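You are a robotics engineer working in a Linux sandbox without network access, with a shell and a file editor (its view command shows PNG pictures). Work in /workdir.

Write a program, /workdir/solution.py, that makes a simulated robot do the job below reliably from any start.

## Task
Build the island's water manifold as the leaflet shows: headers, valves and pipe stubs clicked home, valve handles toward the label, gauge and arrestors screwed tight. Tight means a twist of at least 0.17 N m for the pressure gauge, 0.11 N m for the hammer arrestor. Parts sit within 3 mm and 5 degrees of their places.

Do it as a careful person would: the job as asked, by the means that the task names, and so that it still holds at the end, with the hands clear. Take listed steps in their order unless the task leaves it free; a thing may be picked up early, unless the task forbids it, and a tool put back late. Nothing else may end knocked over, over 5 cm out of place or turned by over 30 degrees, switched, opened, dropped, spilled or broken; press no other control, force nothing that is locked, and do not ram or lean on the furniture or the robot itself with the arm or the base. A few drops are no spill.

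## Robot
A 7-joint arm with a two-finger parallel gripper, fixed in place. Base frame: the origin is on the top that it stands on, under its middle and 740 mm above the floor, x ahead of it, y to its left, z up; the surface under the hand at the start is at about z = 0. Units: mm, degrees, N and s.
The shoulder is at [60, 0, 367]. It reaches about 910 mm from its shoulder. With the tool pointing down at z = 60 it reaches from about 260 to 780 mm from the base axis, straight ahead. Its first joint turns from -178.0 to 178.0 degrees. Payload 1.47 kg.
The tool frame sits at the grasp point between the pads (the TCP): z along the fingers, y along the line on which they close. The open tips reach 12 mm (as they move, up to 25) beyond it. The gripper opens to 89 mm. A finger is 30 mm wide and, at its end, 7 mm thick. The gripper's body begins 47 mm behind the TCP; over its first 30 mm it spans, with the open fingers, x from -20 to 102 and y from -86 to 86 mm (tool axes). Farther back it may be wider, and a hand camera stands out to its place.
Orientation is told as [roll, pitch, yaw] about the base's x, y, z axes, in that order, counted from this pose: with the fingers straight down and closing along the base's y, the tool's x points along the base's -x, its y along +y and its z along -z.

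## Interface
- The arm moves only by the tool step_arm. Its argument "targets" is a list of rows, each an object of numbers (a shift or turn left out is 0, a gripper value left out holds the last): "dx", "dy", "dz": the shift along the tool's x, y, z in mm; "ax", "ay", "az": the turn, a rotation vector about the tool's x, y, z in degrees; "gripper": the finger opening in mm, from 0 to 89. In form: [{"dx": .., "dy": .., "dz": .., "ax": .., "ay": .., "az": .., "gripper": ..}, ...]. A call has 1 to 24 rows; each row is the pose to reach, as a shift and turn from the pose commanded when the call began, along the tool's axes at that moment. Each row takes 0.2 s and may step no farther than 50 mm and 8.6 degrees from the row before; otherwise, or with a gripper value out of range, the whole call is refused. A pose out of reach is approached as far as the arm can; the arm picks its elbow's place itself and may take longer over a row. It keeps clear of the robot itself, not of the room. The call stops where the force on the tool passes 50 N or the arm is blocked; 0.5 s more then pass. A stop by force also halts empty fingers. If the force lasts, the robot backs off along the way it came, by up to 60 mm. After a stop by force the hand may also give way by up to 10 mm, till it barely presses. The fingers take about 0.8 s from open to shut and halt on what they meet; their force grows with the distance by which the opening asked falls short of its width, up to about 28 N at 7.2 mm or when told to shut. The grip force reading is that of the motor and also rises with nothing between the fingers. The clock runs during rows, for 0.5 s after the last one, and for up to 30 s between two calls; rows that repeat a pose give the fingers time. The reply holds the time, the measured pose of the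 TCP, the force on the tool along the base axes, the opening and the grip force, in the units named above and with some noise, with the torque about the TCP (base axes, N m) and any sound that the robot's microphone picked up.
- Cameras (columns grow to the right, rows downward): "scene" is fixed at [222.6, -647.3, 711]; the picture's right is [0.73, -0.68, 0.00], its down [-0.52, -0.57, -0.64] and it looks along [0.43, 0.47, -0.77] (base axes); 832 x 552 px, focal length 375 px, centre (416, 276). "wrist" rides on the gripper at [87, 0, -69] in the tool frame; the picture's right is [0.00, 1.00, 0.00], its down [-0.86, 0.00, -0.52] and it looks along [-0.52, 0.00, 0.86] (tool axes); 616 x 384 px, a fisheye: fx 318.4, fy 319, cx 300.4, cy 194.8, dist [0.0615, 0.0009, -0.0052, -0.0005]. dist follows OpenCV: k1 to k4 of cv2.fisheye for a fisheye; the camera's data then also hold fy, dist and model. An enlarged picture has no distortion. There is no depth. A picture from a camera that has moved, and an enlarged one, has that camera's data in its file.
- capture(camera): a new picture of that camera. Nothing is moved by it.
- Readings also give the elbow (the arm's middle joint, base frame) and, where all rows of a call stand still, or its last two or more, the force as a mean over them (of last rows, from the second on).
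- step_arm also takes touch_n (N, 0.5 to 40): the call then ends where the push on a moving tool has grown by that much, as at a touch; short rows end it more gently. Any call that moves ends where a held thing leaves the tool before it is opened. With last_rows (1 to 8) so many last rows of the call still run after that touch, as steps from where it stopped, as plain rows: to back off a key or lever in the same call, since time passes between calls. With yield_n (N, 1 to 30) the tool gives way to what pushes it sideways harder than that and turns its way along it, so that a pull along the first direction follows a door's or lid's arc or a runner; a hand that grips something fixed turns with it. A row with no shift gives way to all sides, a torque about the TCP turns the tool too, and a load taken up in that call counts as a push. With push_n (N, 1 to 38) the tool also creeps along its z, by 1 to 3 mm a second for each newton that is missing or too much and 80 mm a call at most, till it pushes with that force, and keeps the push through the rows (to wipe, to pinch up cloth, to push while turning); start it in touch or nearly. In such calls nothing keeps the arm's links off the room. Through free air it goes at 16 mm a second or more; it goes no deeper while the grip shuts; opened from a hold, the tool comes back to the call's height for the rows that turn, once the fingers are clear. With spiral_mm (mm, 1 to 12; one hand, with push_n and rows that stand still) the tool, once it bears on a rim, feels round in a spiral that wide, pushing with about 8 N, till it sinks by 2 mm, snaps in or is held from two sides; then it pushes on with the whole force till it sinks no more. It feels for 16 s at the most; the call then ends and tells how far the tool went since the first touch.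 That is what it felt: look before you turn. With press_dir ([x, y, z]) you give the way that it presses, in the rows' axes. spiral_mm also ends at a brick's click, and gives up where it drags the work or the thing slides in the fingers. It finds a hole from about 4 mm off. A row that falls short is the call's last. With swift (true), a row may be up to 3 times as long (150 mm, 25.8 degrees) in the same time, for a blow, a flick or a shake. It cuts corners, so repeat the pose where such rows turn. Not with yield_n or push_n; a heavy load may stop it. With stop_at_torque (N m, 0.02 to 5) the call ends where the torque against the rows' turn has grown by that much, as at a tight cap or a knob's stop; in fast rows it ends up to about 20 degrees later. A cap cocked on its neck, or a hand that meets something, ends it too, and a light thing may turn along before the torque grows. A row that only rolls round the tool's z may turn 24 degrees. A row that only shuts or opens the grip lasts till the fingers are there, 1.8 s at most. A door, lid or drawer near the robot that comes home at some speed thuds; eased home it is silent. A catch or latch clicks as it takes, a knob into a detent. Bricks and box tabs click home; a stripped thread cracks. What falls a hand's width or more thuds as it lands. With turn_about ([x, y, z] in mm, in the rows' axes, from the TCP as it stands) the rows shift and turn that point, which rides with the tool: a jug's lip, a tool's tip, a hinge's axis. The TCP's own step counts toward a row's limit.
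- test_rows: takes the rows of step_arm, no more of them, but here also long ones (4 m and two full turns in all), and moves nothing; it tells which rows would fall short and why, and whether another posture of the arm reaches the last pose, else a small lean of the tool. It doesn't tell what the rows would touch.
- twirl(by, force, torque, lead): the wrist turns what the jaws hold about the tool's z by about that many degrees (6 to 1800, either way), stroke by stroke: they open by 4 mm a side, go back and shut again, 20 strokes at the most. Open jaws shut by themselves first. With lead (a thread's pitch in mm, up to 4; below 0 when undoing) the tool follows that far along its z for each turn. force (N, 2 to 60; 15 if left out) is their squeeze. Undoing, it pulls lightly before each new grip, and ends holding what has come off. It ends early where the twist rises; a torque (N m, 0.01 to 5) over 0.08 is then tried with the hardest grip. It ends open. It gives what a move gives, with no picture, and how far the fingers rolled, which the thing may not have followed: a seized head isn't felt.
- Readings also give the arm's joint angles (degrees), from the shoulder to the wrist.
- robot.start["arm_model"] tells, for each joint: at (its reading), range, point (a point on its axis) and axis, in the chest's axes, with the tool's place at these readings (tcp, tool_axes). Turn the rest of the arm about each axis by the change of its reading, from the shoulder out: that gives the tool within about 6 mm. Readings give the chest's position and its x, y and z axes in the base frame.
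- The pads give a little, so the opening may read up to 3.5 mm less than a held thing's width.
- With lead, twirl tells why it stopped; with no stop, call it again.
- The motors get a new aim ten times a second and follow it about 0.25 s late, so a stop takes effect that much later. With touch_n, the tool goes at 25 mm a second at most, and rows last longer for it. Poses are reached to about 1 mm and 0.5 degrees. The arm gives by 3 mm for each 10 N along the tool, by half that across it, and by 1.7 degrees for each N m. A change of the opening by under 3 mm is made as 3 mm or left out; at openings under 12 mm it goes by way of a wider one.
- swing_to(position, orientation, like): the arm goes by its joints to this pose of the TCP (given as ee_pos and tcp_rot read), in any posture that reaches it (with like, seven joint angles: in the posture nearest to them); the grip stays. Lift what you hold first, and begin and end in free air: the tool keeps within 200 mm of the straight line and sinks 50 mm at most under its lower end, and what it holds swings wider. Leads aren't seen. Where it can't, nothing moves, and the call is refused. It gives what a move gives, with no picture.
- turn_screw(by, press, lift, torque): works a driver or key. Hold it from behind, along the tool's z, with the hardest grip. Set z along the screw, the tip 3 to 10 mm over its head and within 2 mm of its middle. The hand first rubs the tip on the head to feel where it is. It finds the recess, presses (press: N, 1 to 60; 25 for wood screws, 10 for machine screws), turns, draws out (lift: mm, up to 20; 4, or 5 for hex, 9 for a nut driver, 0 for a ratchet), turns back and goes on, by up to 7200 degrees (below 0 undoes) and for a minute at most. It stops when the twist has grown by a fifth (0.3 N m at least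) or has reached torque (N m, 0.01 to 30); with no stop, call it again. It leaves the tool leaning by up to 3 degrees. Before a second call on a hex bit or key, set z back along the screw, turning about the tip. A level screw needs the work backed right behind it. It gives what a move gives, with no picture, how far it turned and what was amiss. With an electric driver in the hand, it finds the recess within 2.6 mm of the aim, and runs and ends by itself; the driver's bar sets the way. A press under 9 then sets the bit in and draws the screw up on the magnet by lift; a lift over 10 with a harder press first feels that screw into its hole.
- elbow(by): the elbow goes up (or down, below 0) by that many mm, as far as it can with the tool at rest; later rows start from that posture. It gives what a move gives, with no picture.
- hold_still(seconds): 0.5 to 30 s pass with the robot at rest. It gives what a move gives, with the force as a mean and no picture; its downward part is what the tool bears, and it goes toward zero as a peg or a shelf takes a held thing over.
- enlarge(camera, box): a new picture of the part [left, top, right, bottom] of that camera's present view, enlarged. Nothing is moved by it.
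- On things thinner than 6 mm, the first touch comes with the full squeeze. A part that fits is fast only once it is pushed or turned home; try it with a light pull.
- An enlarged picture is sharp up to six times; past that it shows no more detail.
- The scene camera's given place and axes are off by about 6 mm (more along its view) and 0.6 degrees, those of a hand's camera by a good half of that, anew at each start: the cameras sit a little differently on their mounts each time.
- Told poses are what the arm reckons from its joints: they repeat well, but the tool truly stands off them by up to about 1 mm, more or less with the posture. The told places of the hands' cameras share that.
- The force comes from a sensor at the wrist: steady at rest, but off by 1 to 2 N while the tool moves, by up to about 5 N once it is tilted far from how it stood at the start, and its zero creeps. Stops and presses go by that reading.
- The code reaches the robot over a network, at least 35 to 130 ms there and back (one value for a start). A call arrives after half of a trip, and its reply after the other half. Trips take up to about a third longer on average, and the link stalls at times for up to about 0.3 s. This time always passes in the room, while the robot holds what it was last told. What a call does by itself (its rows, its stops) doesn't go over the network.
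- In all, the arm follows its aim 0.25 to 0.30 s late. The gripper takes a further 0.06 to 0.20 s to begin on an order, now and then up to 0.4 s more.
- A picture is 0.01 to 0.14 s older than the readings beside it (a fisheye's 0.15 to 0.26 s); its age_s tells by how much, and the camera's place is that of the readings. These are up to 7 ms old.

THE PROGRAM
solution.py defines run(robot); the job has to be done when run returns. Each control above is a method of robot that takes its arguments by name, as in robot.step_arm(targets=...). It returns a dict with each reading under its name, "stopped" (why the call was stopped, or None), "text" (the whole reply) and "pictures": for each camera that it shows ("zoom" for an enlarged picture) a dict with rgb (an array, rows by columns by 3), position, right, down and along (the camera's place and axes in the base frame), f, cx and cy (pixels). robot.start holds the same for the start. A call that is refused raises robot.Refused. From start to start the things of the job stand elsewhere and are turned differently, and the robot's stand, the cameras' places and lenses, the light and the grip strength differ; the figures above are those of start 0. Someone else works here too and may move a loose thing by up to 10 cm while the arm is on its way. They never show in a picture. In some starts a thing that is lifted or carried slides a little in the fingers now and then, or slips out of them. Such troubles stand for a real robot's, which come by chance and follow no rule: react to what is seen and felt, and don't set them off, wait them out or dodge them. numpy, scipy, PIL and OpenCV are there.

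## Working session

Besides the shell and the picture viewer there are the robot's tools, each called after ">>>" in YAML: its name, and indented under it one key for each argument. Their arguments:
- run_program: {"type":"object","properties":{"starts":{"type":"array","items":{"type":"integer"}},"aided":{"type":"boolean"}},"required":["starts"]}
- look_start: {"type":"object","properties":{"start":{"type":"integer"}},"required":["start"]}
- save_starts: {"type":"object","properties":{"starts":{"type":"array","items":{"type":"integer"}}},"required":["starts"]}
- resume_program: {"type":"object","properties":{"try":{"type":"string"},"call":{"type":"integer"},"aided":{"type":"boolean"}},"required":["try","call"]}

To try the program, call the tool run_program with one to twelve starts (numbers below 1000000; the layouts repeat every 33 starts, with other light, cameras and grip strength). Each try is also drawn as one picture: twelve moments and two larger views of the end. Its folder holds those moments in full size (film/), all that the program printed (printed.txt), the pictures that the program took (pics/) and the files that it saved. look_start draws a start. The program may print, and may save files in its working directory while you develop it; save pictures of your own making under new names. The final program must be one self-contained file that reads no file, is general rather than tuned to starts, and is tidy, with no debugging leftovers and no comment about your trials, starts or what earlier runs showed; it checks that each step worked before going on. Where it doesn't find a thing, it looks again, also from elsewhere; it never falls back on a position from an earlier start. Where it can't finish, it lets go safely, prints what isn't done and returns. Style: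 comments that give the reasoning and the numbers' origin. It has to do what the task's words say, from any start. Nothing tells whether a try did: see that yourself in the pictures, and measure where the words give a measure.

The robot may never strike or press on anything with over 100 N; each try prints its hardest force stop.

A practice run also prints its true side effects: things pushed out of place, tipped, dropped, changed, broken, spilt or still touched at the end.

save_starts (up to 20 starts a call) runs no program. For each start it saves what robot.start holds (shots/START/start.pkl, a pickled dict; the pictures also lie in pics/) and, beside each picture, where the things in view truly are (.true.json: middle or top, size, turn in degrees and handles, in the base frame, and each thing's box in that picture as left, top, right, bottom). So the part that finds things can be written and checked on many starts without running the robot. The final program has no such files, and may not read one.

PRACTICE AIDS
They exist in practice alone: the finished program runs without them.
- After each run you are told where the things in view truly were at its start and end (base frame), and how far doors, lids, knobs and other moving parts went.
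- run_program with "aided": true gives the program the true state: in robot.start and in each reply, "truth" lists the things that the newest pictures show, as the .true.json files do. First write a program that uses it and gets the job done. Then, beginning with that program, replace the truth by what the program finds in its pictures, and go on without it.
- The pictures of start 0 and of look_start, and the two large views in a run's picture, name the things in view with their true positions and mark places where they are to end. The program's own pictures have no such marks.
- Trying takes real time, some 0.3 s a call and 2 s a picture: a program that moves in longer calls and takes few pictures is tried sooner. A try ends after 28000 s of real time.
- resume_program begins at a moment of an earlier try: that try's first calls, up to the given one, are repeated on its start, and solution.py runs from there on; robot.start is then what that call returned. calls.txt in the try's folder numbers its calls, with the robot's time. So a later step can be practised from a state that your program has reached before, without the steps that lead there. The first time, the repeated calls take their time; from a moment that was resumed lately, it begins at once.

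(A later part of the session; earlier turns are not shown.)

```bash
cd /workdir && head -3 runs/086_start527749/calls.txt | cut -c1-250; echo ...; sed -n 752,795p runs/086_start527749/calls.txt | cut -c1-220; echo; echo ==== 639593; sed -n 675,720p runs/086_start639593/calls.txt | cut -c1-220; echo; sed -n 492,518p runs/086_start639593/calls.txt | cut -c1-220
```

```text
1 1.2 s step_arm
2 2.9 s swing_to
3 4.5 s swing_to
...
752 1224.1 s step_arm
753 1225.2 s step_arm
754 1226.8 s swing_to
755 1228.3 s swing_to
756 1229.7 s swing_to
757 1231.2 s swing_to
758 1232.6 s swing_to
759 1234.0 s step_arm
760 1235.2 s hold_still
761 1235.3 s enlarge
762 1236.5 s hold_still
763 1236.6 s enlarge
764 1236.8 s enlarge
765 1238.8 s step_arm
766 1240.0 s hold_still
767 1241.0 s step_arm
768 1243.2 s step_arm
769 1244.2 s step_arm
770 1245.0 s step_arm
771 1245.9 s step_arm
772 1246.7 s step_arm
773 1247.8 s step_arm
774 1248.6 s step_arm
775 1249.4 s step_arm
776 1250.3 s step_arm
777 1251.1 s step_arm
778 1252.2 s step_arm
779 1253.0 s step_arm
780 1253.9 s step_arm
781 1254.7 s step_arm
782 1255.5 s step_arm
783 1256.4 s step_arm
784 1257.2 s step_arm
785 1258.9 s step_arm
786 1259.9 s step_arm
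787 1261.3 s step_arm
788 1263.0 s step_arm
789 1264.0 s step_arm
790 1265.1 s step_arm
791 1266.7 s step_arm
792 1269.3 s step_arm
793 1270.7 s step_arm
794 1272.5 s swing_to
795 1274.3 s swing_to

==== 639593
675 1149.5 s step_arm
676 1151.7 s step_arm
677 1154.9 s step_arm
678 1156.1 s step_arm
679 1157.9 s step_arm
680 1159.1 s step_arm
681 1160.6 s swing_to
682 1161.9 s swing_to
683 1163.2 s swing_to
684 1164.1 s swing_to
685 1165.5 s step_arm
686 1166.6 s hold_still
687 1166.6 s enlarge
688 1167.8 s hold_still
689 1167.8 s enlarge
690 1167.9 s enlarge
691 1176.0 s step_arm
692 1177.0 s hold_still
693 1178.0 s step_arm
694 1180.1 s step_arm
695 1181.1 s step_arm
696 1182.1 s step_arm
697 1182.9 s step_arm
698 1183.9 s step_arm
699 1185.0 s step_arm
700 1185.8 s step_arm
701 1186.6 s step_arm
702 1187.4 s step_arm
703 1188.2 s step_arm
704 1189.0 s step_arm
705 1189.8 s step_arm
706 1190.6 s step_arm
707 1191.4 s step_arm
708 1192.2 s step_arm
709 1193.4 s step_arm
710 1194.8 s step_arm
711 1196.5 s step_arm
712 1199.1 s step_arm
713 1200.7 s swing_to
714 1201.9 s swing_to
715 1203.3 s step_arm
716 1204.4 s hold_still
717 1204.4 s enlarge
718 1207.5 s swing_to
719 1209.0 s swing_to
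720 1210.1 s hold_still

492 857.0 s swing_to
493 858.4 s swing_to
494 860.2 s step_arm
495 861.3 s hold_still
496 861.3 s enlarge
497 862.5 s hold_still
498 862.5 s enlarge
499 862.6 s enlarge
500 870.5 s step_arm
501 873.0 s swing_to
502 874.4 s swing_to
503 875.9 s swing_to
504 877.4 s swing_to
505 878.9 s swing_to
506 881.1 s step_arm
507 882.1 s hold_still
508 882.2 s enlarge
509 885.7 s step_arm
510 888.7 s step_arm
511 890.3 s step_arm
512 891.9 s step_arm
513 894.5 s step_arm
514 897.9 s step_arm
515 901.1 s swing_to
516 902.5 s step_arm
517 903.5 s hold_still
518 903.6 s capture
```

```bash
cd /workdir && grep -n "^def \|^class \|^    def " solution.py | sed -n 1,260p
```

```text
31:def unit(v):
36:def heading(degrees):
41:def azimuth(v):
45:def angle_between(a, b):
49:def pose(position=(0, 0, 0), rotation=np.eye(3)):
55:def turn(axis, degrees, about=(0, 0, 0)):
61:def frame(position, z, x):
68:def inverse(T):
72:def carry(T, points):
76:def shifted(T, by):
80:def rotation_vector(T):
84:def blend(A, B, share):
91:def ramp(value, zero, one):
96:class Solid:
99:    def __init__(self, colour, corners):
106:    def outside(self, points):
110:    def surface(self, spacing):
121:    def distance(self, origins, directions):
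135:def lathe(colour, profile, origin=(0, 0, 0), axis=Z, sides=24):
142:def box(colour, xs, ys, zs):
146:def first_hit(bodies, origins, directions):
175:def over_board(board, point):
179:def board_shape():
194:def header_shape(colour):
210:def valve_shape(colour):
219:def stub_shape(colour):
224:def arrestor_shape():
231:def gauge_shape():
241:def leaflet_shape():
249:class Kind:
255:    def __init__(self, name, colour, count, solids, tips, rare_tips=(), foot=0):
270:    def __str__(self):
273:    def resting(self, tip, foot=0):
277:    def points(self):
306:def fingertip(width):
312:def finger_shapes(width):
346:def colour_share(colour, rgb):
367:def edge_share(colour, inside, outside):
383:class View:
386:    def __init__(self, picture, carrier, mount, grey, hiders):
399:    def correct(self, mount):
404:    def eye(self):
407:    def bent(self, angle):
411:    def pixels(self, points):
419:    def rays(self, pixels):
429:    def on_level(self, pixels, height):
433:    def shows(self, pixels, margin=3):
436:    def covered(self, bodies):
444:    def maps(self):
457:    def unexplained(self):
463:    def strike_out(self, things):
472:    def colours(self, pixels):
478:class Outline:
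485:    def __init__(self, view, solids, T, others=(), lenient=False):
523:    def search(self, reach):
553:    def misfit(self, T):
558:    def matched(self, T):
562:    def trust(self, T, tolerance):
567:def refine(outlines, place, doubts, tolerance, start):
569:    def misfits(numbers):
586:def support(outlines, T, least=16):
592:def converge(views, solids, place, doubts, reach, others, lenient=False, start=0):
602:def fit(views, solids, T, freedoms, reach, others=(), lenient=False):
607:    def place(numbers):
617:def calibrate(views, T, others, seat_doubts, board_doubts, shift=(0, 0, 0)):
622:    def mount(numbers):
625:    def place(numbers):
647:def probes(kind, rest, lean):
681:def probe_pixels(view, kind, T):
690:def contrasts(maps, materials, pixels):
697:def likeness(views, kind, T):
713:def sweep(view, kind, rest, level, free):
748:def sweep_leaflet(views, board):
767:def resting_freedoms(kind, T, slack=1.0):
776:def propped_fits(views, kind, T, level, others):
781:    def propped(T, tolerance):
800:def stray_patches(views, colour, known):
825:def collar_fits(views, kind, known):
842:class Thing:
845:    def __init__(self, kind, T, built=False, fallen=False):
852:    def body(self):
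856:    def place(self):
860:    def points(self):
864:    def raised(self):
868:    def gap(self, points):
874:def neighbours(things, kind, T):
881:def overlap(one, other):
887:def alike(kind, A, B):
895:def best_views(views, kind, T, count):
896:    def worth(view):
901:def possible(kind, T, known):
903:    def within(other_kind, half_sizes):
912:def brass_on_dial(views, T):
920:def locate(views, kind, known, wanted, least=LIKELY, phantoms=()):
929:    def swept(rests):
939:    def enter(T, met):
948:    def check(rests):
961:    def best(least):
985:def in_view(view, thing, others):
993:def at_rest(kind, T, level):
995:    def unlike(rest):
1005:def rim_length(views, solids, T, others, lenient=False):
1010:def seek_handle(views, kind, T, freedoms, others):
1021:def refit(views, thing, others, level):
1047:def refit_built(views, kind, T, others):
1069:def refit_cocked(views, kind, T, others):
1085:def refit_held(views, kind, T, width, others):
1095:    def attempt(start, slack):
1121:def bench_grey(pictures):
1146:def about(axis, radians):
1157:def forward(joints):
1171:def postures(T, rolls=np.arange(-168.0, 169, 2)):
1207:def nearest_posture(T, joints, tolerance=0.3):
1223:def allowed(joints):
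1232:def room(joints):
1237:def strain(joints):
1253:class Grasp:
1256:    def __init__(self, T, width, cost):
1278:def slanted(slant, height, depth, width, flip):
1284:def round_grasps(kind, T):
1295:    def add(end, side, hold, width, cost, spare):
1318:def header_grasps(kind):
1322:    def add(middle, roll, pitch, depth, flip, width, cost):
1343:def grasps(thing):
1374:def hand_points(width, coarse=False):
1382:def own_tree(kind):
1386:def leaves_room(thing, stance):
1396:class Stance:
1399:    def __init__(self, tool, opening, way, joints, cost, roofed):
1404:    def above(self):
1408:class Space:
1411:    def __init__(self, things, floor=0):
1417:    def gaps(self, points, limit):
1424:    def arm_gaps(self, joints, held):
1437:    def efforts(self, joints, width):
1442:    def way_in(self, options, efforts, above, width):
1452:    def hand_cost(self, T, width, way):
1468:    def stance(self, T, width, roofed=False):
1485:    def put(self, grasp, goals, joints=None):
1500:    def transfer(self, thing, goals, first=False):
1517:    def pressing(self, point, opening, tilts, mishaps):
1529:    def rolling(self, thing):
1554:    def stroke(self, T, width):
1572:    def swivel(self, thing, angle, closing=None):
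1591:    def free_spots(self, near):
1606:    def perches(self, kind, spot):
1611:    def layover(self, thing, goals):
1639:    def way_out(self, thing, tool, width):
1662:    def route(self, start, end, width, load):
1728:    def lookouts(self, point, distance, joints, bearing=None, roll=None):
1758:class Setback(Exception):
1762:class NoWay(Setback):
1766:class Camera:
1769:    def __init__(self, robot, name, carrier):
1774:    def view(self, picture, carrier, hiders):
1777:    def look(self, carrier, hiders, point=None, radius=None):
1789:class Arm:
1792:    def __init__(self, robot):
1799:    def read(self, reply):
1808:    def call(self, control, aim, **arguments):
1814:    def miss(self, T):
1820:    def empty(self):
1824:    def rest(self):
1827:    def grip(self, width):
1830:    def step(self, ways, **options):
1836:    def move(self, T, step=30, **options):
1845:    def shift(self, by, step=30, **options):
1848:    def settle(self, T):
1857:    def roll(self, angle, step, sink=0.0, **options):
1863:    def load(self, change, bend):
1872:    def bear_down(self, unloaded, limit, lowest):
1893:    def rock(self, radius):
1898:    def caught(self):
1912:    def ease_off(self, unloaded):
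1917:    def raise_elbow(self):
1922:    def hop(self, joints, halvings=3):
1939:    def follow(self, route, holding):
1951:    def look(self, point=None, radius=None):
1957:    def look_from_afar(self, point, radius):
1975:class Bench:
1978:    def __init__(self, robot):
1987:    def board(self):
1990:    def others(self, thing):
1993:    def space(self, without=None):
1998:    def missing(self, kind):
2001:    def travel(self, joints, opening=89):
2013:    def go_and_look(self, point, distance, radius=None, **wishes):
2027:    def survey(self, height):
2061:    def views_of_bench(self, places, height=520):
2070:    def balanced(camera, views):
2075:    def adjust_wrist_camera(self, views):
2085:    def adjust_scene_camera(self, views):
2095:    def add_missing(self, views, least=LIKELY):
2101:    def level(self, thing):
2105:    def confirm(self, views, thing):
2121:    def forget(self, thing):
2126:    def review(self, views, things):
2132:    def restock(self, kinds):
2154:    def inspect(self, thing):
2169:    def pick(self, thing, grasp, stance, overview):
2223:    def still_held(self):
2227:    def sight(self, base, point):
2239:    def check_hold(self, drift, at_seat):
2258:    def bring(self, goals, height, base):
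2282:    def let_go(self, stance):
2290:    def set_down(self, goals):
2301:    def give_up_held(self):
2307:    def recover(self):
2352:class Seat:
2355:    def __init__(self, kind, base, offset):
2361:    def bearer(self):
2365:    def pose(self):
2369:    def goals(self):
2377:def leaflet_steps(board):
2387:    def on(colour, kind, x, height):
2390:    def in_port(colour, kind, x):
2401:class Job(Bench):
2406:    def loose(self, kind):
2409:    def easiest(self, seats):
2426:    def fetch(self, seat, thing):
2445:    def make_room(self, thing):
2467:    def roll_out(self, thing, stance, stroke, shift):
2482:    def move_aside(self, thing):
2491:    def feel_in(self, kind, T, unloaded):
2513:    def insert(self, seat):
2547:    def press(self, thing):
2575:    def tighten(self, thing):
2629:    def measure(self, thing):
2648:    def swivel(self, thing, wanted, closing=None):
2670:    def aim_handle(self, seat, seen):
2686:    def set_upright(self, seat, seen):
2699:    def make_fast(self, seat):
2736:    def reclaim(self, seat):
2752:    def advance(self, seats):
2779:    def build(self, steps):
2790:    def stand_back(self):
2797:def run(robot):
```

```bash
cd /workdir && sed -n 2125,2350p solution.py
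```

```text
    def review(self, views, things):
        """Brings these things up to date, and forgets those that are no longer where they were."""
        for thing in [thing for thing in things if not thing.built]:
            if self.confirm(views, thing) is False and thing.kind is not LEAFLET:
                self.forget(thing)

    def restock(self, kinds):
        """Looks for things of these kinds that are missing: where they were lost, then all over."""
        def looks():
            while self.traces:
                place = self.traces.pop()
                yield self.go_and_look(place, 380)
                yield self.go_and_look(place, 300, bearing=azimuth(place - SHOULDER) + 100)
            yield from self.views_of_bench(SURVEY)

        views, more = [], looks()
        while any(self.missing(kind) for kind in kinds):
            view = next(more, None)
            if view is None:
                # What is left may lie in shadow: take a poorer match, to be checked from close by.
                self.add_missing(views, 0.9)
                break
            self.review([view], [thing for thing in self.things if np.linalg.norm(thing.place - view.eye) < 560])
            view.strike_out(self.things)
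            views.append(view)
            self.add_missing(views[-2:], LIKELY if len(views) > 1 else SURE)  # one view leaves the depth open
        self.traces.clear()

    def inspect(self, thing):
        """Looks over a part and its surroundings. Returns the view."""
        # How a fallen part slopes shows only in a second look: from the side, and after each trouble from another.
        side = azimuth(thing.place - SHOULDER) + 130 * (thing.mishaps + len(self.phantoms))
        views = [self.go_and_look(thing.place, 180 + thing.kind.radius, bearing=bearing)
                 for bearing in ([side, None] if thing.fallen else [None])]
        reach = 140 + thing.kind.radius  # of the hand, round the part's middle
        self.review(views, [other for other in self.things
                            if np.linalg.norm(other.place - thing.place) < reach + other.kind.radius])
        if self.traces:
            raise Setback("something is no longer where it was")
        return views[-1]

    # ----- taking and setting down -----

    def pick(self, thing, grasp, stance, overview):
        """Takes a part and lifts it clear."""
        arm, planned = self.arm, thing.pose
        # The camera looks through between the fingers.
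        roomy = stance.opening < 50 and self.space(thing).hand_cost(stance.above, 50, 0 * Z) == 0
        self.travel(stance.joints, 50 if roomy else stance.opening)
        view = arm.look(thing.place, thing.kind.radius + 25)
        if self.confirm([view], thing) is False:
            self.forget(thing)
            raise Setback(f"the {thing.kind} is no longer where it was")
        alone = thing.pose
        if np.linalg.norm(alone[:3, 3] - planned[:3, 3]) < 3:
            self.confirm([view, overview], thing)
        # The plan moves with the part over the bench, but keeps its height and its slant.
        lengthwise = 2 if abs(planned[2, 2]) < 0.9 else 0
        yaw = 0 if thing.kind.round and lengthwise == 0 else (
            azimuth(thing.pose[:3, lengthwise]) - azimuth(planned[:3, lengthwise]) + 180) % 360 - 180
        shift = (thing.place - planned[:3, 3]) * (1, 1, 0)
        # More than this the open fingers don't have to spare; a steep part's yaw matters less.
        if np.linalg.norm(shift) > 5 or abs(yaw) * np.linalg.norm(planned[:2, lengthwise]) > 6:
            raise Setback(f"the {thing.kind} has shifted")
        thing.pose = pose(shift) @ turn(Z, yaw, planned[:3, 3]) @ planned
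        T = thing.pose @ grasp.pose
        exit_shifts = self.space(thing).way_out(thing, T, grasp.width)
        if exit_shifts is None:
            raise Setback(f"the {thing.kind} is stuck under the robot's plate")
        arm.grip(stance.opening)
        arm.settle(shifted(T, stance.way * 32))
        arm.move(T, 2.5, touch_n=5)
        if arm.miss(T) > 3:
            raise Setback(f"the fingers met something on their way to the {thing.kind}")
        aim = carry(inverse(arm.tool), T[:3, 3])
        arm.grip(0)
        # The pads give, so the opening may read up to 3.5 mm under the part's width.
        if not grasp.width - 4 < arm.width < grasp.width + 2:
            if arm.empty:
                self.forget(thing)
            arm.grip(stance.opening)
            raise Setback(f"the fingers did not close on the {thing.kind}")
        # Closing has drawn the part into the middle between the fingers.
        self.held, self.hold = thing, pose(aim * (1, 0, 1)) @ inverse(grasp.pose)
        lean = inverse(thing.pose) @ alone
        if thing.kind.name == "header" and abs(rotation_vector(lean)[0]) > 5:  # its roll shows best from close by
            self.hold = self.hold @ lean
        for shift in exit_shifts:
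            arm.move(shifted(T, shift), 4, touch_n=15)
        arm.move(shifted(T, sum(exit_shifts[-1:]) + (stance.way if stance.roofed else Z) * 30), 5, touch_n=20)
        if arm.stopped and not arm.empty:
            arm.move(T, 3, touch_n=5)
            self.let_go(stance)
            raise Setback(f"the {thing.kind} does not come free")
        self.still_held()
        arm.move(shifted(T, sum(exit_shifts[-1:]) * (1 - Z) + stance.way * LIFT), 20)

    def still_held(self):
        if self.arm.empty:
            raise Setback("the part slipped out of the fingers")

    def sight(self, base, point):
        """How far a fixed thing lies off its supposed place near this point, as the hand now sees it.

        The arm's reckoning is off by up to 1 mm, and differently in each posture.
        """
        self.held.pose = self.arm.tool @ self.hold
        view = self.arm.look(point, np.clip(0.6 * base.kind.radius, 45, 200))
        others = neighbours(self.others(base), base.kind, base.pose)
        freedoms = [(X, None, 1.2), (Y, None, 1.2), (Z, None, 0.3)]
        fitted, met = fit([view], base.kind.solids, base.pose, freedoms, 4, others)
        return (fitted - base.pose)[:3, 3] * (met > CONFIRMED)

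    def check_hold(self, drift, at_seat):
        """Measures how the part sits in the fingers, in which it may have slid or tipped.

        drift is how far the seat lies off its supposed place, by the arm's present reckoning.
        """
        self.still_held()
        arm, kind = self.arm, self.held.kind
        middle = carry(arm.tool, self.hold[:3, 3])
        views = [arm.look(middle, min(kind.radius + 12, 110))]
        if self.scene_usable and at_seat:  # it was calibrated on the board, and is 5 mm off elsewhere
            views.append(arm.look_from_afar(middle, kind.radius + 20))
            views[1].pose = shifted(views[1].pose, drift)
        T = arm.tool @ self.hold
        others = neighbours(self.others(self.held), kind, T)
        fitted = refit_held(views, kind, T, arm.width, others)
        if fitted is None:
            raise Setback(f"the {kind} can't be made out in the fingers")
        self.hold = inverse(arm.tool) @ fitted

    def bring(self, goals, height, base):
        """Carries the held part to this height over the best goal, which lies on the base, if any.

        Returns that goal, the stance, and the pose of the tool that takes the part there.
        """
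        width, drift = self.arm.width, np.zeros(3)
        for looked in (False, True):
            self.still_held()
            put = self.space().put(Grasp(inverse(self.hold), round(width), 0), goals, self.arm.joints)
            if put is None:
                raise Setback(f"the {self.held.kind} can't be put there as it is held")
            _, goal, stance = put
            if self.arm.miss(stance.above) > 60 + LIFT * looked:
                self.travel(stance.joints)
                looked = False
            if not looked:
                self.arm.settle(shifted(stance.tool, Z * height))
                if base:
                    drift = self.sight(base, goal[:3, 3] - Z * (30 + 20 * (base.kind.name == "valve")))
                self.check_hold(drift, base is not None)
            # The goal stays unless the part has slid so far that another is better.
            goals = [(cost - 2 * (T is goal), T) for cost, T in goals]
        return goal, stance, shifted(goal, drift) @ inverse(self.hold)

    def let_go(self, stance):
        """Opens the fingers and draws the hand back."""
        self.held.pose = self.arm.tool @ self.hold
        self.held = None
        self.arm.grip(stance.opening)
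        self.arm.shift(stance.way * 20, 4, touch_n=12)
        self.arm.shift(stance.way * (LIFT - 20), 15, touch_n=12)

    def set_down(self, goals):
        """Sets the held part down on the bench, gently, at one of these goals."""
        thing = self.held
        # If it has slid in the grip, the fingers may reach the bench first; it then drops the last bit.
        goals = [(cost + drop / 2, shifted(T, Z * drop)) for cost, T in goals for drop in (0, 3, 9)]
        _, stance, T = self.bring(goals, 35, None)
        self.arm.settle(shifted(T, Z * 20))
        self.arm.move(shifted(T, -Z * 1.5), 2, touch_n=4)
        self.let_go(stance)
        thing.pose = at_rest(thing.kind, thing.pose, 0)

    def give_up_held(self):
        """The held part has left the fingers; it is to be looked for from here."""
        self.held.pose = self.arm.tool @ self.hold
        self.forget(self.held)
        self.held = None

    def recover(self):
        """After a setback: frees the hand of what it holds, and gets it clear."""
        arm = self.arm
        if self.held and arm.empty:
            self.give_up_held()
        if self.held:
            try:
                # A part that sticks in its seat comes out, or slides from the fingers, within 45 N.
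                clear = shifted(arm.aim, Z * 40)
                for _ in range(3):
                    if arm.miss(clear) > 3:
                        arm.move(clear, 5, touch_n=15)
                space = self.space()
                self.set_down([(0, T) for spot in space.free_spots(arm.tool[:3, 3])
                               for T in space.perches(self.held.kind, spot)])
            except (Setback, arm.robot.Refused):
                # With no better place in reach, it is lowered till it touches what is under it.
                if not arm.empty:
                    arm.shift(-Z * arm.tool[2, 3], 3, touch_n=4)
                    arm.grip(arm.width + 10)
                self.give_up_held()
        if arm.tool[2, 3] < 200:
            arm.shift(unit(Z - arm.tool[:3, 1] * arm.tool[2, 1]) * min(LIFT, 200 - arm.tool[2, 3]), 6, touch_n=15)


# ---------------------------------------------------------------------------------------------
# The job
# ---------------------------------------------------------------------------------------------

# How far each part goes into its seat, how much of that way is free of force, and the height over
# its seat below which it is surely off the rim (measured; a held part's height is known to 3 mm).
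FITS = {"header": (21, 8, 16.8), "gauge": (8, 8, 4.7), "arrestor": (8, 8, 4.7), "valve": (20, 6, 13),
        "stub": (20, 16, 9)}
# The twist that counts as tight, and the one aimed at: just short of the thread's end (N m).
TWISTS = {"gauge": (0.17, 0.29), "arrestor": (0.11, 0.19)}
THREAD = 4  # a screwed part sinks by this much
PATIENCE = 12  # setbacks at one seat; a part that slips or is moved costs up to three
# Push fits take up to about 35 N; a part slides in the grip from some 24 N on; the robot stops at 50 N.
GRIP_PUSH, FIRM_PUSH = 24, 41
# A chamfer takes a part in from about 1.4 mm off, so tries 2.4 mm apart leave no gaps. They go
# mainly across the pads: on the line along which the fingers close, a held part's place is known.
PECKS = [(0, 0), (2.4, 0), (-2.4, 0), (4.8, 0), (-4.8, 0), (1.2, 2.1), (-1.2, -2.1), (-1.2, 2.1), (1.2, -2.1),
         (7.2, 0), (-7.2, 0)]
```

```bash
cd /workdir && sed -n 2400,2823p solution.py
```

```text
class Job(Bench):
    """The building of the manifold."""

    # ----- getting a part to its seat -----

    def loose(self, kind):
        return [thing for thing in self.things if thing.kind is kind and not thing.built]

    def easiest(self, seats):
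        """The (seat, part) that can be joined most easily; one that needs a layover if none can at once."""
        pairs = [(seat, thing) for seat in seats for thing in self.loose(seat.kind)]
        if not pairs:
            raise Setback(f"no {seats[0].kind} can be found")
        # One that has fallen onto something goes first: it may pin another down, and on the board
        # each part that is built in takes room from the hand.
        pairs = [(seat, thing) for seat, thing in pairs if thing.raised and thing.mishaps < 6] or pairs
        best = (np.inf, min(pairs, key=lambda pair: pair[1].mishaps))
        for seat, thing in pairs:
            plan = self.space(thing).transfer(thing, seat.goals)
            cost = plan[0] + 2 * thing.mishaps if plan else np.inf
            best = min(best, (cost, (seat, thing)), key=lambda entry: entry[0])
            if cost < 1.5:
                break
        return best[1]

    def fetch(self, seat, thing):
        """Takes the part, and is True if it can go to its seat. Else it eases the next try."""
        view = self.inspect(thing)
        space = self.space(thing)
        direct = space.transfer(thing, seat.goals)
        # A plan that costs this much is cramped in more than one way; a layover may open a roomier one.
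        if not direct or direct[0] > 5.5:
            plan, places = space.layover(thing, seat.goals) or (None, None)
            if plan and (not direct or plan[0] + 3 < direct[0]):
                thing.mishaps += plan[0] > DEAD_END
                self.pick(thing, plan[1], plan[2], view)
                self.set_down(places)
                return False
        if direct:
            self.pick(thing, direct[1], direct[2], view)
            return True
        self.make_room(thing)
        return False

    def make_room(self, thing):
        """Moves away a loose part that keeps the hand from this one, or rolls this one into the open."""
        fixed = [other for other in self.others(thing) if other.built or other.kind.name not in FITS]
        space, options = Space(fixed), []
        for grasp in grasps(thing):
            stance = space.stance(thing.pose @ grasp.pose, grasp.width)
            if stance and leaves_room(thing, stance):
                hand = carry(stance.tool, np.vstack(hand_points(stance.opening)))
                blockers = [other for other in self.others(thing) if other not in fixed
                            and min(other.gap(hand + stance.way * out).min() for out in (0, 30, 60)) < 6]
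                cost = len(blockers) + (grasp.cost + stance.cost) / 4
                options += [(cost + blocker.mishaps, blocker) for blocker in blockers]
        plan = (thing.mishaps or not options) and self.space(thing).rolling(thing)
        if plan:
            self.roll_out(thing, *plan)
        elif options:
            self.move_aside(min(options, key=lambda entry: entry[0])[1])
        else:
            if thing.kind is GAUGE:  # in a nook, a shadow may have passed for it
                self.forget(thing)
            raise Setback(f"the hand can't get at the {thing.kind}")

    def roll_out(self, thing, stance, stroke, shift):
        """Rolls a part under the fingertips. The next look tells how far it has come."""
        arm = self.arm
        self.travel(stance.joints, 0)
        arm.grip(0)
        arm.settle(shifted(stance.tool, Z * 10))
        arm.rest()
        unloaded = arm.force
        arm.move(shifted(stance.tool, -Z * 3), 1.2, touch_n=3)
        arm.bear_down(unloaded, 7, stance.tool[2, 3] - 5)  # enough for the pads not to skid
        arm.shift(stroke, 2, touch_n=10)
        arm.shift(Z * 5, 0.7)  # slowly, so that it is not set rolling
        arm.shift(Z * LIFT, 15, touch_n=12)
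        thing.pose = shifted(thing.pose, shift)

    def move_aside(self, thing):
        view = self.inspect(thing)
        plan, places = self.space(thing).layover(thing, []) or (None, None)
        if not plan:
            thing.mishaps += 1
            raise Setback(f"the {thing.kind} is in the way and can't be moved")
        self.pick(thing, plan[1], plan[2], view)
        self.set_down(places)

    def feel_in(self, kind, T, unloaded):
        """Lowers the held part toward the tool pose T; on a rim, tries round about. True once it is in.

        It lifts between tries: dragged over a valve's rim, a stub would turn that valve.
        """
        arm = self.arm
        depth, free, entered = FITS[kind.name]
        across = unit(np.cross(T[:3, 1], Z))
        for aside in np.array(PECKS) @ (across, np.cross(Z, across)):
            arm.settle(shifted(T, aside + Z * (depth + 3)))
            arm.move(shifted(T, aside + Z * (depth - free)), 1.2, touch_n=5)
            arm.bear_down(unloaded, 13, T[2, 3] + min(depth - free + 1.5, entered - 0.3))
            self.still_held()
            height = arm.tool[2, 3] - T[2, 3]
            if height < entered:
                return True
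            if kind.name in TWISTS:
                entered = max(entered, height - 3.5)  # a thread's way in is short; the rim as felt is the better guide
            arm.ease_off(unloaded)
            arm.shift(Z * 4, 4)
        return False

    def insert(self, seat):
        """Puts the held part into its seat, pushes it in as far as the grip allows, and lets go."""
        arm, thing = self.arm, self.held
        depth, seat.tried = FITS[thing.kind.name][0], True
        for _ in range(2):
            # From this high, the camera sees the part's end clear of the seat.
            goal, stance, T = self.bring(seat.goals, depth + 35, seat.bearer)
            arm.settle(shifted(T, Z * (depth + 8)))
            arm.rest()
            unloaded, snaps = arm.force, arm.snaps
            if self.feel_in(thing.kind, T, unloaded):
                break
        else:
            raise Setback(f"the {thing.kind} does not find its way in")
        met = arm.bear_down(unloaded, 8 if thing.kind.name in TWISTS else GRIP_PUSH, T[2, 3] - 8)
        if arm.snaps == snaps and arm.force[2] - unloaded[2] < 2.5:
            raise Setback(f"the {thing.kind} has gone past its seat")
        arm.ease_off(unloaded)
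        # The height can deceive, where the part has slid in the fingers; on a rim it would topple.
        if arm.snaps == snaps and thing.kind.name != "header" and not arm.caught():
            raise Setback(f"the {thing.kind} stands on the rim of its seat")
        # A valve's gripping end resists for the last 11 to 15 mm; its other end slides on freely.
        if thing.kind.name == "valve" and arm.snaps == snaps and met < T[2, 3] + 7:
            arm.shift(Z * depth, 3, touch_n=15)
            if not arm.stopped:
                self.hold = self.hold @ END_OVER_END
                raise Setback(f"the {thing.kind} is upside down")
        self.let_go(stance)
        # It is in its seat, at whatever turn about its axis it was brought.
        thing.pose, thing.built, thing.clicked = goal, True, arm.snaps > snaps
        seat.part = thing

    # ----- making it fast -----

    def press(self, thing):
        """Presses a part home with the fingertips, which can't slip as a grip does. True at a click."""
        arm, kind = self.arm, thing.kind
        # A header is pressed on the spigot that stands between its two clips. A valve snaps only
        # when it stands straight, so the fingers are spread to bear on its rim on all sides.
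        along = SPIGOTS[kind.colour][0] - HEADER_MIDDLE[kind.colour] if kind.name == "header" else 0
        opening, slope = (13, 2) if kind.name == "valve" else (0, 6)
        stance = self.space(thing).pressing(carry(thing.pose, (along, 0, kind.corners[:, 2].max())), opening,
                                            [(tilt, tilt / slope) for tilt in (0, 8, 16, 24)], thing.mishaps)
        if not stance:
            raise Setback(f"no room to press the {kind} home")
        self.travel(stance.joints, opening)
        arm.grip(opening)
        arm.settle(shifted(stance.tool, Z * (FITS[kind.name][0] + 6)))
        arm.rest()
        unloaded, snaps, lowest = arm.force, arm.snaps, stance.tool[2, 3] - 3
        arm.move(shifted(stance.tool, -Z * 4), 1.5, touch_n=4)
        proud = arm.tool[2, 3] - stance.tool[2, 3]
        if arm.snaps == snaps:
            arm.bear_down(unloaded, FIRM_PUSH, lowest)
        # One that stands proud and hasn't clicked is cocked on its seat.
        for radius in (1.5, 3):
            if arm.snaps == snaps and proud > 2 and arm.tool[2, 3] > lowest and not arm.stopped:
                arm.rock(radius)
        arm.ease_off(unloaded)
        arm.move(stance.above, 10)
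        return arm.snaps > snaps

    def tighten(self, thing):
        """Screws a part in by strokes till the wrist feels the twist that is aimed at."""
        arm = self.arm
        needed, aim = TWISTS[thing.kind.name]
        width, holds = HOLDS[thing.kind.name]
        plan = self.space(thing).stroke(frame(thing.place, Z, X) @ slanted(0, holds[0][1], 0, width, 1), width)
        if not plan:
            raise Setback(f"no room to turn the {thing.kind}")
        T, joints, span = plan
        self.travel(joints, width + 10)
        arm.grip(width + 10)
        arm.settle(shifted(T, Z * 24))
        arm.settle(T)
        total, held_back, careful = 0, 0, 0
        # The thread takes three turns; twice that many mean that it has not caught.
        while total < 2200:
            arm.rest()
            unloaded, zero = arm.force, arm.torque[2]
            arm.grip(0)
            if abs(arm.width - width) > 4:
                arm.grip(width + 10)
                raise Setback(f"the {thing.kind} is not between the fingers")
            start, turned, twist = arm.tool, 0, 0
            while turned < span - 4 and twist < aim:
                before = turned
                if careful:
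                    arm.roll(3, 3.1)
                else:
                    arm.roll(span - turned, 12, 1.2 * (turned == 0), stop_at_torque=0.9 * needed + 0.02)
                turned = (rotation_vector(inverse(start) @ arm.tool)[2] + 30) % 360 - 30
                twist = arm.torque[2] - zero
                # A stop by torque comes late and backs off, so the end is felt for in small steps.
                careful = 8 if arm.stopped or twist > 0.6 * needed else max(0, careful - 1)
                held_back += twist > 1.3 * needed
                if "blocked" in str(arm.stopped) or held_back > 12 or turned < before - 30:
                    break
            total += max(turned, 20)
            if twist >= aim or held_back > 12:
                arm.roll(-1.7 * twist, 3)  # the arm is wound up by 1.7 degrees per N m
                arm.grip(width + 10)
                arm.shift(Z * 45, 8, touch_n=12)
                thing.pose = shifted(thing.pose, -Z * THREAD)
                return
            # A tool that turns off the part's axis is pushed aside, by 6.7 N for each mm.
            swing = (turn(-Z, turned) - np.eye(4))[:2, :2]
            if turned > 50:
                offset = np.linalg.solve(swing, (arm.force - unloaded)[:2] / 6.7)
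                T = shifted(T, np.r_[np.clip(-0.6 * offset, -1, 1), 0])
            arm.grip(width + 10)
            arm.roll(-turned, 23)
            arm.move(T)
        arm.shift(Z * 45, 8, touch_n=12)
        raise Setback(f"the {thing.kind} turns without getting tight")

    def measure(self, thing):
        """Looks at a built-in part from close by. Returns its pose as seen, or None if it isn't there."""
        kind, T = thing.kind, thing.pose
        others = neighbours(self.others(thing), kind, T)
        views = []
        for look in range(3):
            # Each look is from elsewhere, and after a mishap all of them are.
            bearing = azimuth(T[:3, 0]) + (90 if kind.name == "header" else 20) + 120 * look + 50 * thing.mishaps
            distance = 150 + kind.radius / 2 + 35 * ((look + thing.mishaps) % 3)
            views.append(self.go_and_look(thing.place, distance, kind.radius + 15, bearing=bearing))
            fitted, met = refit_built(views, kind, T, others)
            # One view leaves the depth open; it will do where it shows all as expected.
            expected = np.linalg.norm((fitted - T)[:3, 3]) < 3.5 and kind.name != "header"
            if met > CONFIRMED and (expected or len(views) > 1):
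                return fitted
        if not thing.clicked and kind.name != "header":
            fitted, met = refit_cocked(views, kind, T, others)
        return fitted if met > CONFIRMED else None

    def swivel(self, thing, wanted, closing=None):
        """Grips a part in its seat, and turns it by this angle, or by as much of it as there is room for."""
        arm, space, width = self.arm, self.space(thing), HOLDS[thing.kind.name][0]
        for angle in np.clip(wanted, [-100, -50, -20], [100, 50, 20]):
            stance = space.swivel(thing, angle, closing)
            if stance:
                break
        else:
            raise Setback(f"no room to grip the {thing.kind} in its seat")
        self.travel(stance.joints, stance.opening)
        arm.grip(stance.opening)
        arm.settle(shifted(stance.tool, stance.way * 30))
        arm.settle(stance.tool)
        arm.grip(0)
        start = arm.tool
        if abs(arm.width - width) < 4:
            spins = np.linspace(0, angle, int(abs(angle) / 6) + 2)[1:]
            arm.step([inverse(arm.aim) @ turn(Z, spin, thing.place) @ arm.aim for spin in spins])
        thing.pose = thing.pose @ turn(Z, rotation_vector(arm.tool @ inverse(start))[2])
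        arm.grip(stance.opening)
        arm.shift(stance.way * LIFT, 8, touch_n=12)

    def aim_handle(self, seat, seen):
        """Turns a valve, which has just been seen, till its handle points to the label."""
        thing = seat.part
        for _ in range(7):
            if seen is None:
                thing.mishaps += 1
                raise Setback(f"the handle of the {thing.kind} can't be made out")
            spin = (azimuth(seen[:3, 0]) - azimuth(seat.pose[:3, 0]) + 180) % 360 - 180
            thing.pose = seat.pose @ turn(Z, spin)
            # Half of the 5 degrees that are allowed is left for the error of the pictures.
            if abs(spin) < 2.5:
                return
            self.swivel(thing, -spin)
            seen = self.measure(thing)
        raise Setback(f"the handle of the {thing.kind} does not come round to the label")

    def set_upright(self, seat, seen):
        """Straightens a stub, which has just been seen, by closing the fingers on it where it should be."""
        # Its middle, which has to be within 3 mm, is off by half as much as its top.
        for tolerance in (2.5, 3, 4.5):
            if seen is None:
                break
            lean = (seen[:3, 3] + 40 * seen[:3, 2] * np.sign(seen[2, 2]) - seat.pose[:3, 3]) * (1, 1, 0)
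            if np.linalg.norm(lean) < tolerance:
                return
            self.swivel(seat.part, 0, unit(lean))
            seen = self.measure(seat.part)
        raise Setback(f"the {seat.kind} does not stand upright")

    def make_fast(self, seat):
        """Checks that the part is in its seat, and clicks it home or screws it tight."""
        thing, name = seat.part, seat.kind.name
        if name not in TWISTS and not thing.clicked:
            thing.clicked, thing.presses = self.press(thing), thing.presses + 1
        seen = self.measure(thing)
        shift = None if seen is None else (seen - thing.pose)[:3, 3]
        # 4.5 mm are the 3 that are allowed, and the error of the pictures.
        if seen is None or np.linalg.norm(shift[:2]) > 4.5 or (abs(shift[2]) > 6 and name in TWISTS):
            if thing.clicked:
                raise Setback(f"the {thing.kind} has clicked, but does not show in its seat")
            seat.part, thing.built = None, False
            if seen is None:
                self.forget(thing)
            else:
                thing.pose = seen
            raise Setback(f"the {thing.kind} has not stayed in its seat")
        if name in TWISTS:
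            self.tighten(thing)
        elif not thing.clicked:
            if thing.presses % 2 == 0:
                # It has to come out again; a valve or a stub to be tried with its other end.
                seat.part, thing.built = None, False
                thing.pose = seen @ END_OVER_END if thing.kind.two_ended else seen
            raise Setback(f"the {thing.kind} does not click home")
        elif name == "header":
            # The clips fix all but its place along them.
            thing.pose = seat.pose @ pose(X * carry(inverse(seat.pose), seen[:3, 3])[0])
        elif name == "valve":
            self.aim_handle(seat, seen)
        else:
            self.set_upright(seat, seen)
            self.aim_handle(seat.base, self.measure(seat.bearer))  # the stub may have turned its valve
        seat.done = True

    # ----- the whole -----

    def reclaim(self, seat):
        """Looks whether a part that has got lost is in its seat after all, or lies on it."""
        thing = Thing(seat.kind, seat.pose, fallen=True)
        thing.mishaps = int(seat.setbacks)
        self.things.append(thing)  # the hand keeps clear of it meanwhile
        try:
            seen = self.measure(thing)
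        finally:
            self.things.remove(thing)
        if seen is not None:
            self.things.append(thing)
            thing.pose, thing.built = seen, np.linalg.norm((seen - seat.pose)[:2, 3]) < 3
            if thing.built:
                turned = seen if thing.kind.two_ended else seat.pose
                seat.part, thing.pose = thing, pose(seat.pose[:3, 3], turned[:3, :3])

    def advance(self, seats):
        """Does the next thing toward filling one of these seats."""
        seat, thing = seats[0], None
        try:
            for seat in seats:
                if seat.tried and not seat.part and self.missing(seat.kind):
                    self.reclaim(seat)
            seat = next((seat for seat in seats if seat.part), seats[0])
            if not seat.part:
                self.restock(KINDS if self.traces else [seat.kind for seat in seats if not self.loose(seat.kind)])
                seat, thing = self.easiest(seats)
                # A part that lies loose in or across the seat has to go first.
                room = Thing(seat.kind, seat.pose)
                thing = next((other for other in self.things if not other.built and other.kind.name in FITS
                              and room.gap(other.points).min() < 10), thing)
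                if not (self.fetch(seat, thing) if thing.kind is seat.kind else self.move_aside(thing)):
                    seat.setbacks, seat.trouble = seat.setbacks + 0.5, "no way to its seat was found"
                    return
                self.insert(seat)
            self.make_fast(seat)
        except (Setback, self.arm.robot.Refused) as setback:
            seat.setbacks += 1
            seat.trouble = setback
            if thing or seat.part:
                (thing or seat.part).mishaps += 1
            self.recover()

    def build(self, steps):
        """Works through the steps in their order. A seat is given up after so many setbacks."""
        for queues in steps:
            while True:
                waiting = [[seat for seat in queue if not seat.done and seat.setbacks < PATIENCE
                            and (not isinstance(seat.base, Seat) or seat.base.done)] for queue in queues]
                seats = [queue[0] for queue in waiting if queue]
                if not seats:
                    break
                self.advance(seats)

    def stand_back(self):
        """Takes the open hand well away from the work."""
        self.recover()
        with contextlib.suppress(Setback, self.arm.robot.Refused):  # it is clear of everything already
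            self.go_and_look(self.board[:3, 3], 450)


def run(robot):
    job = Job(robot)
    for height in (520, 570, 470):
        try:
            job.survey(height)
            break
        except (Setback, robot.Refused) as setback:
            trouble = setback
    else:
        print(f"Nothing is done: {trouble}.")
        return
    steps = leaflet_steps(job.things[0])
    seats = [seat for queues in steps for queue in queues for seat in queue]
    try:
        job.build(steps)
        # The hand has worked close by the stubs and their valves' handles, so each is looked at once more.
        for seat in seats:
            seat.done &= seat.kind.name != "stub"
        job.build(steps)
    except Exception as error:  # whatever it is, the hand still has to let go and get clear
        print(f"The work is broken off: {error!r}.")
    job.stand_back()
    for seat in seats:
        if not seat.done:
            print(f"Not done: one {seat.kind} ({seat.trouble}).")
    if all(seat.done for seat in seats):
        print("The manifold is built.")
```

```bash
cd /workdir && show(){ awk -v a=$2 -v b=$3 '$2>=a && $2<=b {printf "%s:%s:%s  ", $1,$2,$4}' runs/086_start$1/calls.txt; echo; echo; }; show 527749 1145 1212; show 639593 1065 1140; show 639593 788 830; show 967423 698 755; show 639593 140 195; show 527749 100 140
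```

```text
705:1145.1:step_arm  706:1146.9:swing_to  707:1148.6:step_arm  708:1149.7:hold_still  709:1149.8:capture  710:1151.5:step_arm  711:1152.9:swing_to  712:1154.0:hold_still  713:1154.1:enlarge  714:1155.7:step_arm  715:1158.0:step_arm  716:1161.2:step_arm  717:1162.5:step_arm  718:1164.5:step_arm  719:1165.6:step_arm  720:1167.0:swing_to  721:1170.5:step_arm  722:1171.8:step_arm  723:1173.9:swing_to  724:1175.5:step_arm  725:1176.6:hold_still  726:1176.8:enlarge  727:1179.3:swing_to  728:1180.5:hold_still  729:1180.6:enlarge  730:1184.6:swing_to  731:1185.9:swing_to  732:1187.1:swing_to  733:1188.3:hold_still  734:1188.4:enlarge  735:1201.2:swing_to  736:1202.3:hold_still  737:1202.5:capture  738:1205.2:swing_to  739:1206.3:hold_still  740:1206.5:capture  741:1208.0:swing_to  742:1209.2:hold_still  743:1209.3:capture  744:1211.4:step_arm  

627:1066.2:swing_to  628:1067.6:step_arm  629:1068.6:hold_still  630:1068.7:capture  631:1071.6:step_arm  632:1073.2:swing_to  633:1074.8:swing_to  634:1076.3:swing_to  635:1077.9:swing_to  636:1079.0:hold_still  637:1079.0:enlarge  638:1080.7:step_arm  639:1082.9:step_arm  640:1086.2:step_arm  641:1087.4:step_arm  642:1089.2:step_arm  643:1089.9:step_arm  644:1093.3:step_arm  645:1094.4:step_arm  646:1096.1:swing_to  647:1097.6:swing_to  648:1099.4:step_arm  649:1100.4:hold_still  650:1100.5:enlarge  651:1102.9:swing_to  652:1104.3:swing_to  653:1105.3:hold_still  654:1105.4:enlarge  655:1109.1:swing_to  656:1110.8:swing_to  657:1111.9:swing_to  658:1113.0:hold_still  659:1113.0:enlarge  660:1125.6:swing_to  661:1127.3:swing_to  662:1128.4:hold_still  663:1128.4:capture  664:1133.6:swing_to  665:1134.7:hold_still  666:1134.7:capture  667:1138.5:step_arm  668:1139.5:swing_to  

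448:789.5:swing_to  449:790.9:step_arm  450:792.0:hold_still  451:792.0:capture  452:795.4:step_arm  453:797.1:swing_to  454:798.8:swing_to  455:800.5:swing_to  456:801.5:hold_still  457:801.6:enlarge  458:803.0:step_arm  459:805.2:step_arm  460:808.4:step_arm  461:809.6:step_arm  462:811.2:step_arm  463:814.6:step_arm  464:816.4:swing_to  465:818.0:swing_to  466:819.6:swing_to  467:821.0:step_arm  468:822.0:hold_still  469:822.1:capture  470:825.1:swing_to  471:826.2:hold_still  472:826.3:capture  473:828.0:swing_to  474:829.1:hold_still  475:829.1:capture  

411:698.7:swing_to  412:700.1:step_arm  413:701.1:hold_still  414:701.2:capture  415:703.7:step_arm  416:705.3:swing_to  417:706.9:swing_to  418:708.5:swing_to  419:709.7:step_arm  420:712.7:step_arm  421:713.8:hold_still  422:716.5:step_arm  423:717.5:step_arm  424:718.3:step_arm  425:719.1:step_arm  426:723.7:step_arm  427:725.9:step_arm  428:729.3:step_arm  429:733.5:step_arm  430:735.2:swing_to  431:736.8:swing_to  432:738.4:swing_to  433:740.0:step_arm  434:741.1:hold_still  435:741.1:capture  436:744.4:step_arm  437:745.5:swing_to  438:746.5:hold_still  439:746.6:capture  440:749.9:swing_to  441:751.0:hold_still  442:751.0:capture  443:752.7:swing_to  444:753.8:hold_still  445:753.9:capture  

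70:140.2:swing_to  71:141.6:swing_to  72:143.0:swing_to  73:144.3:step_arm  74:145.4:hold_still  75:145.4:enlarge  76:146.6:hold_still  77:146.6:enlarge  78:146.7:enlarge  79:148.7:step_arm  80:149.8:hold_still  81:150.9:step_arm  82:153.5:step_arm  83:154.5:step_arm  84:155.5:step_arm  85:156.6:step_arm  86:157.6:step_arm  87:159.4:step_arm  88:160.4:step_arm  89:161.4:step_arm  90:162.4:step_arm  91:164.2:step_arm  92:166.8:step_arm  93:168.5:swing_to  94:171.0:swing_to  95:172.4:step_arm  96:173.4:hold_still  97:173.5:enlarge  98:175.3:swing_to  99:176.6:swing_to  100:177.7:hold_still  101:177.7:enlarge  102:182.7:swing_to  103:183.7:hold_still  104:183.8:capture  105:185.4:swing_to  106:186.4:hold_still  107:186.5:capture  108:190.9:swing_to  109:191.9:hold_still  110:191.9:capture  

47:102.7:swing_to  48:103.8:hold_still  49:104.0:capture  50:106.6:step_arm  51:108.5:swing_to  52:110.3:swing_to  53:112.1:swing_to  54:113.9:swing_to  55:115.7:swing_to  56:116.8:hold_still  57:117.0:enlarge  58:121.6:step_arm  59:123.4:swing_to  60:124.8:step_arm  61:126.0:hold_still  62:126.2:capture  63:135.0:swing_to  64:136.1:hold_still  65:136.3:capture  66:138.1:swing_to  67:139.2:hold_still  68:139.3:capture  
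```

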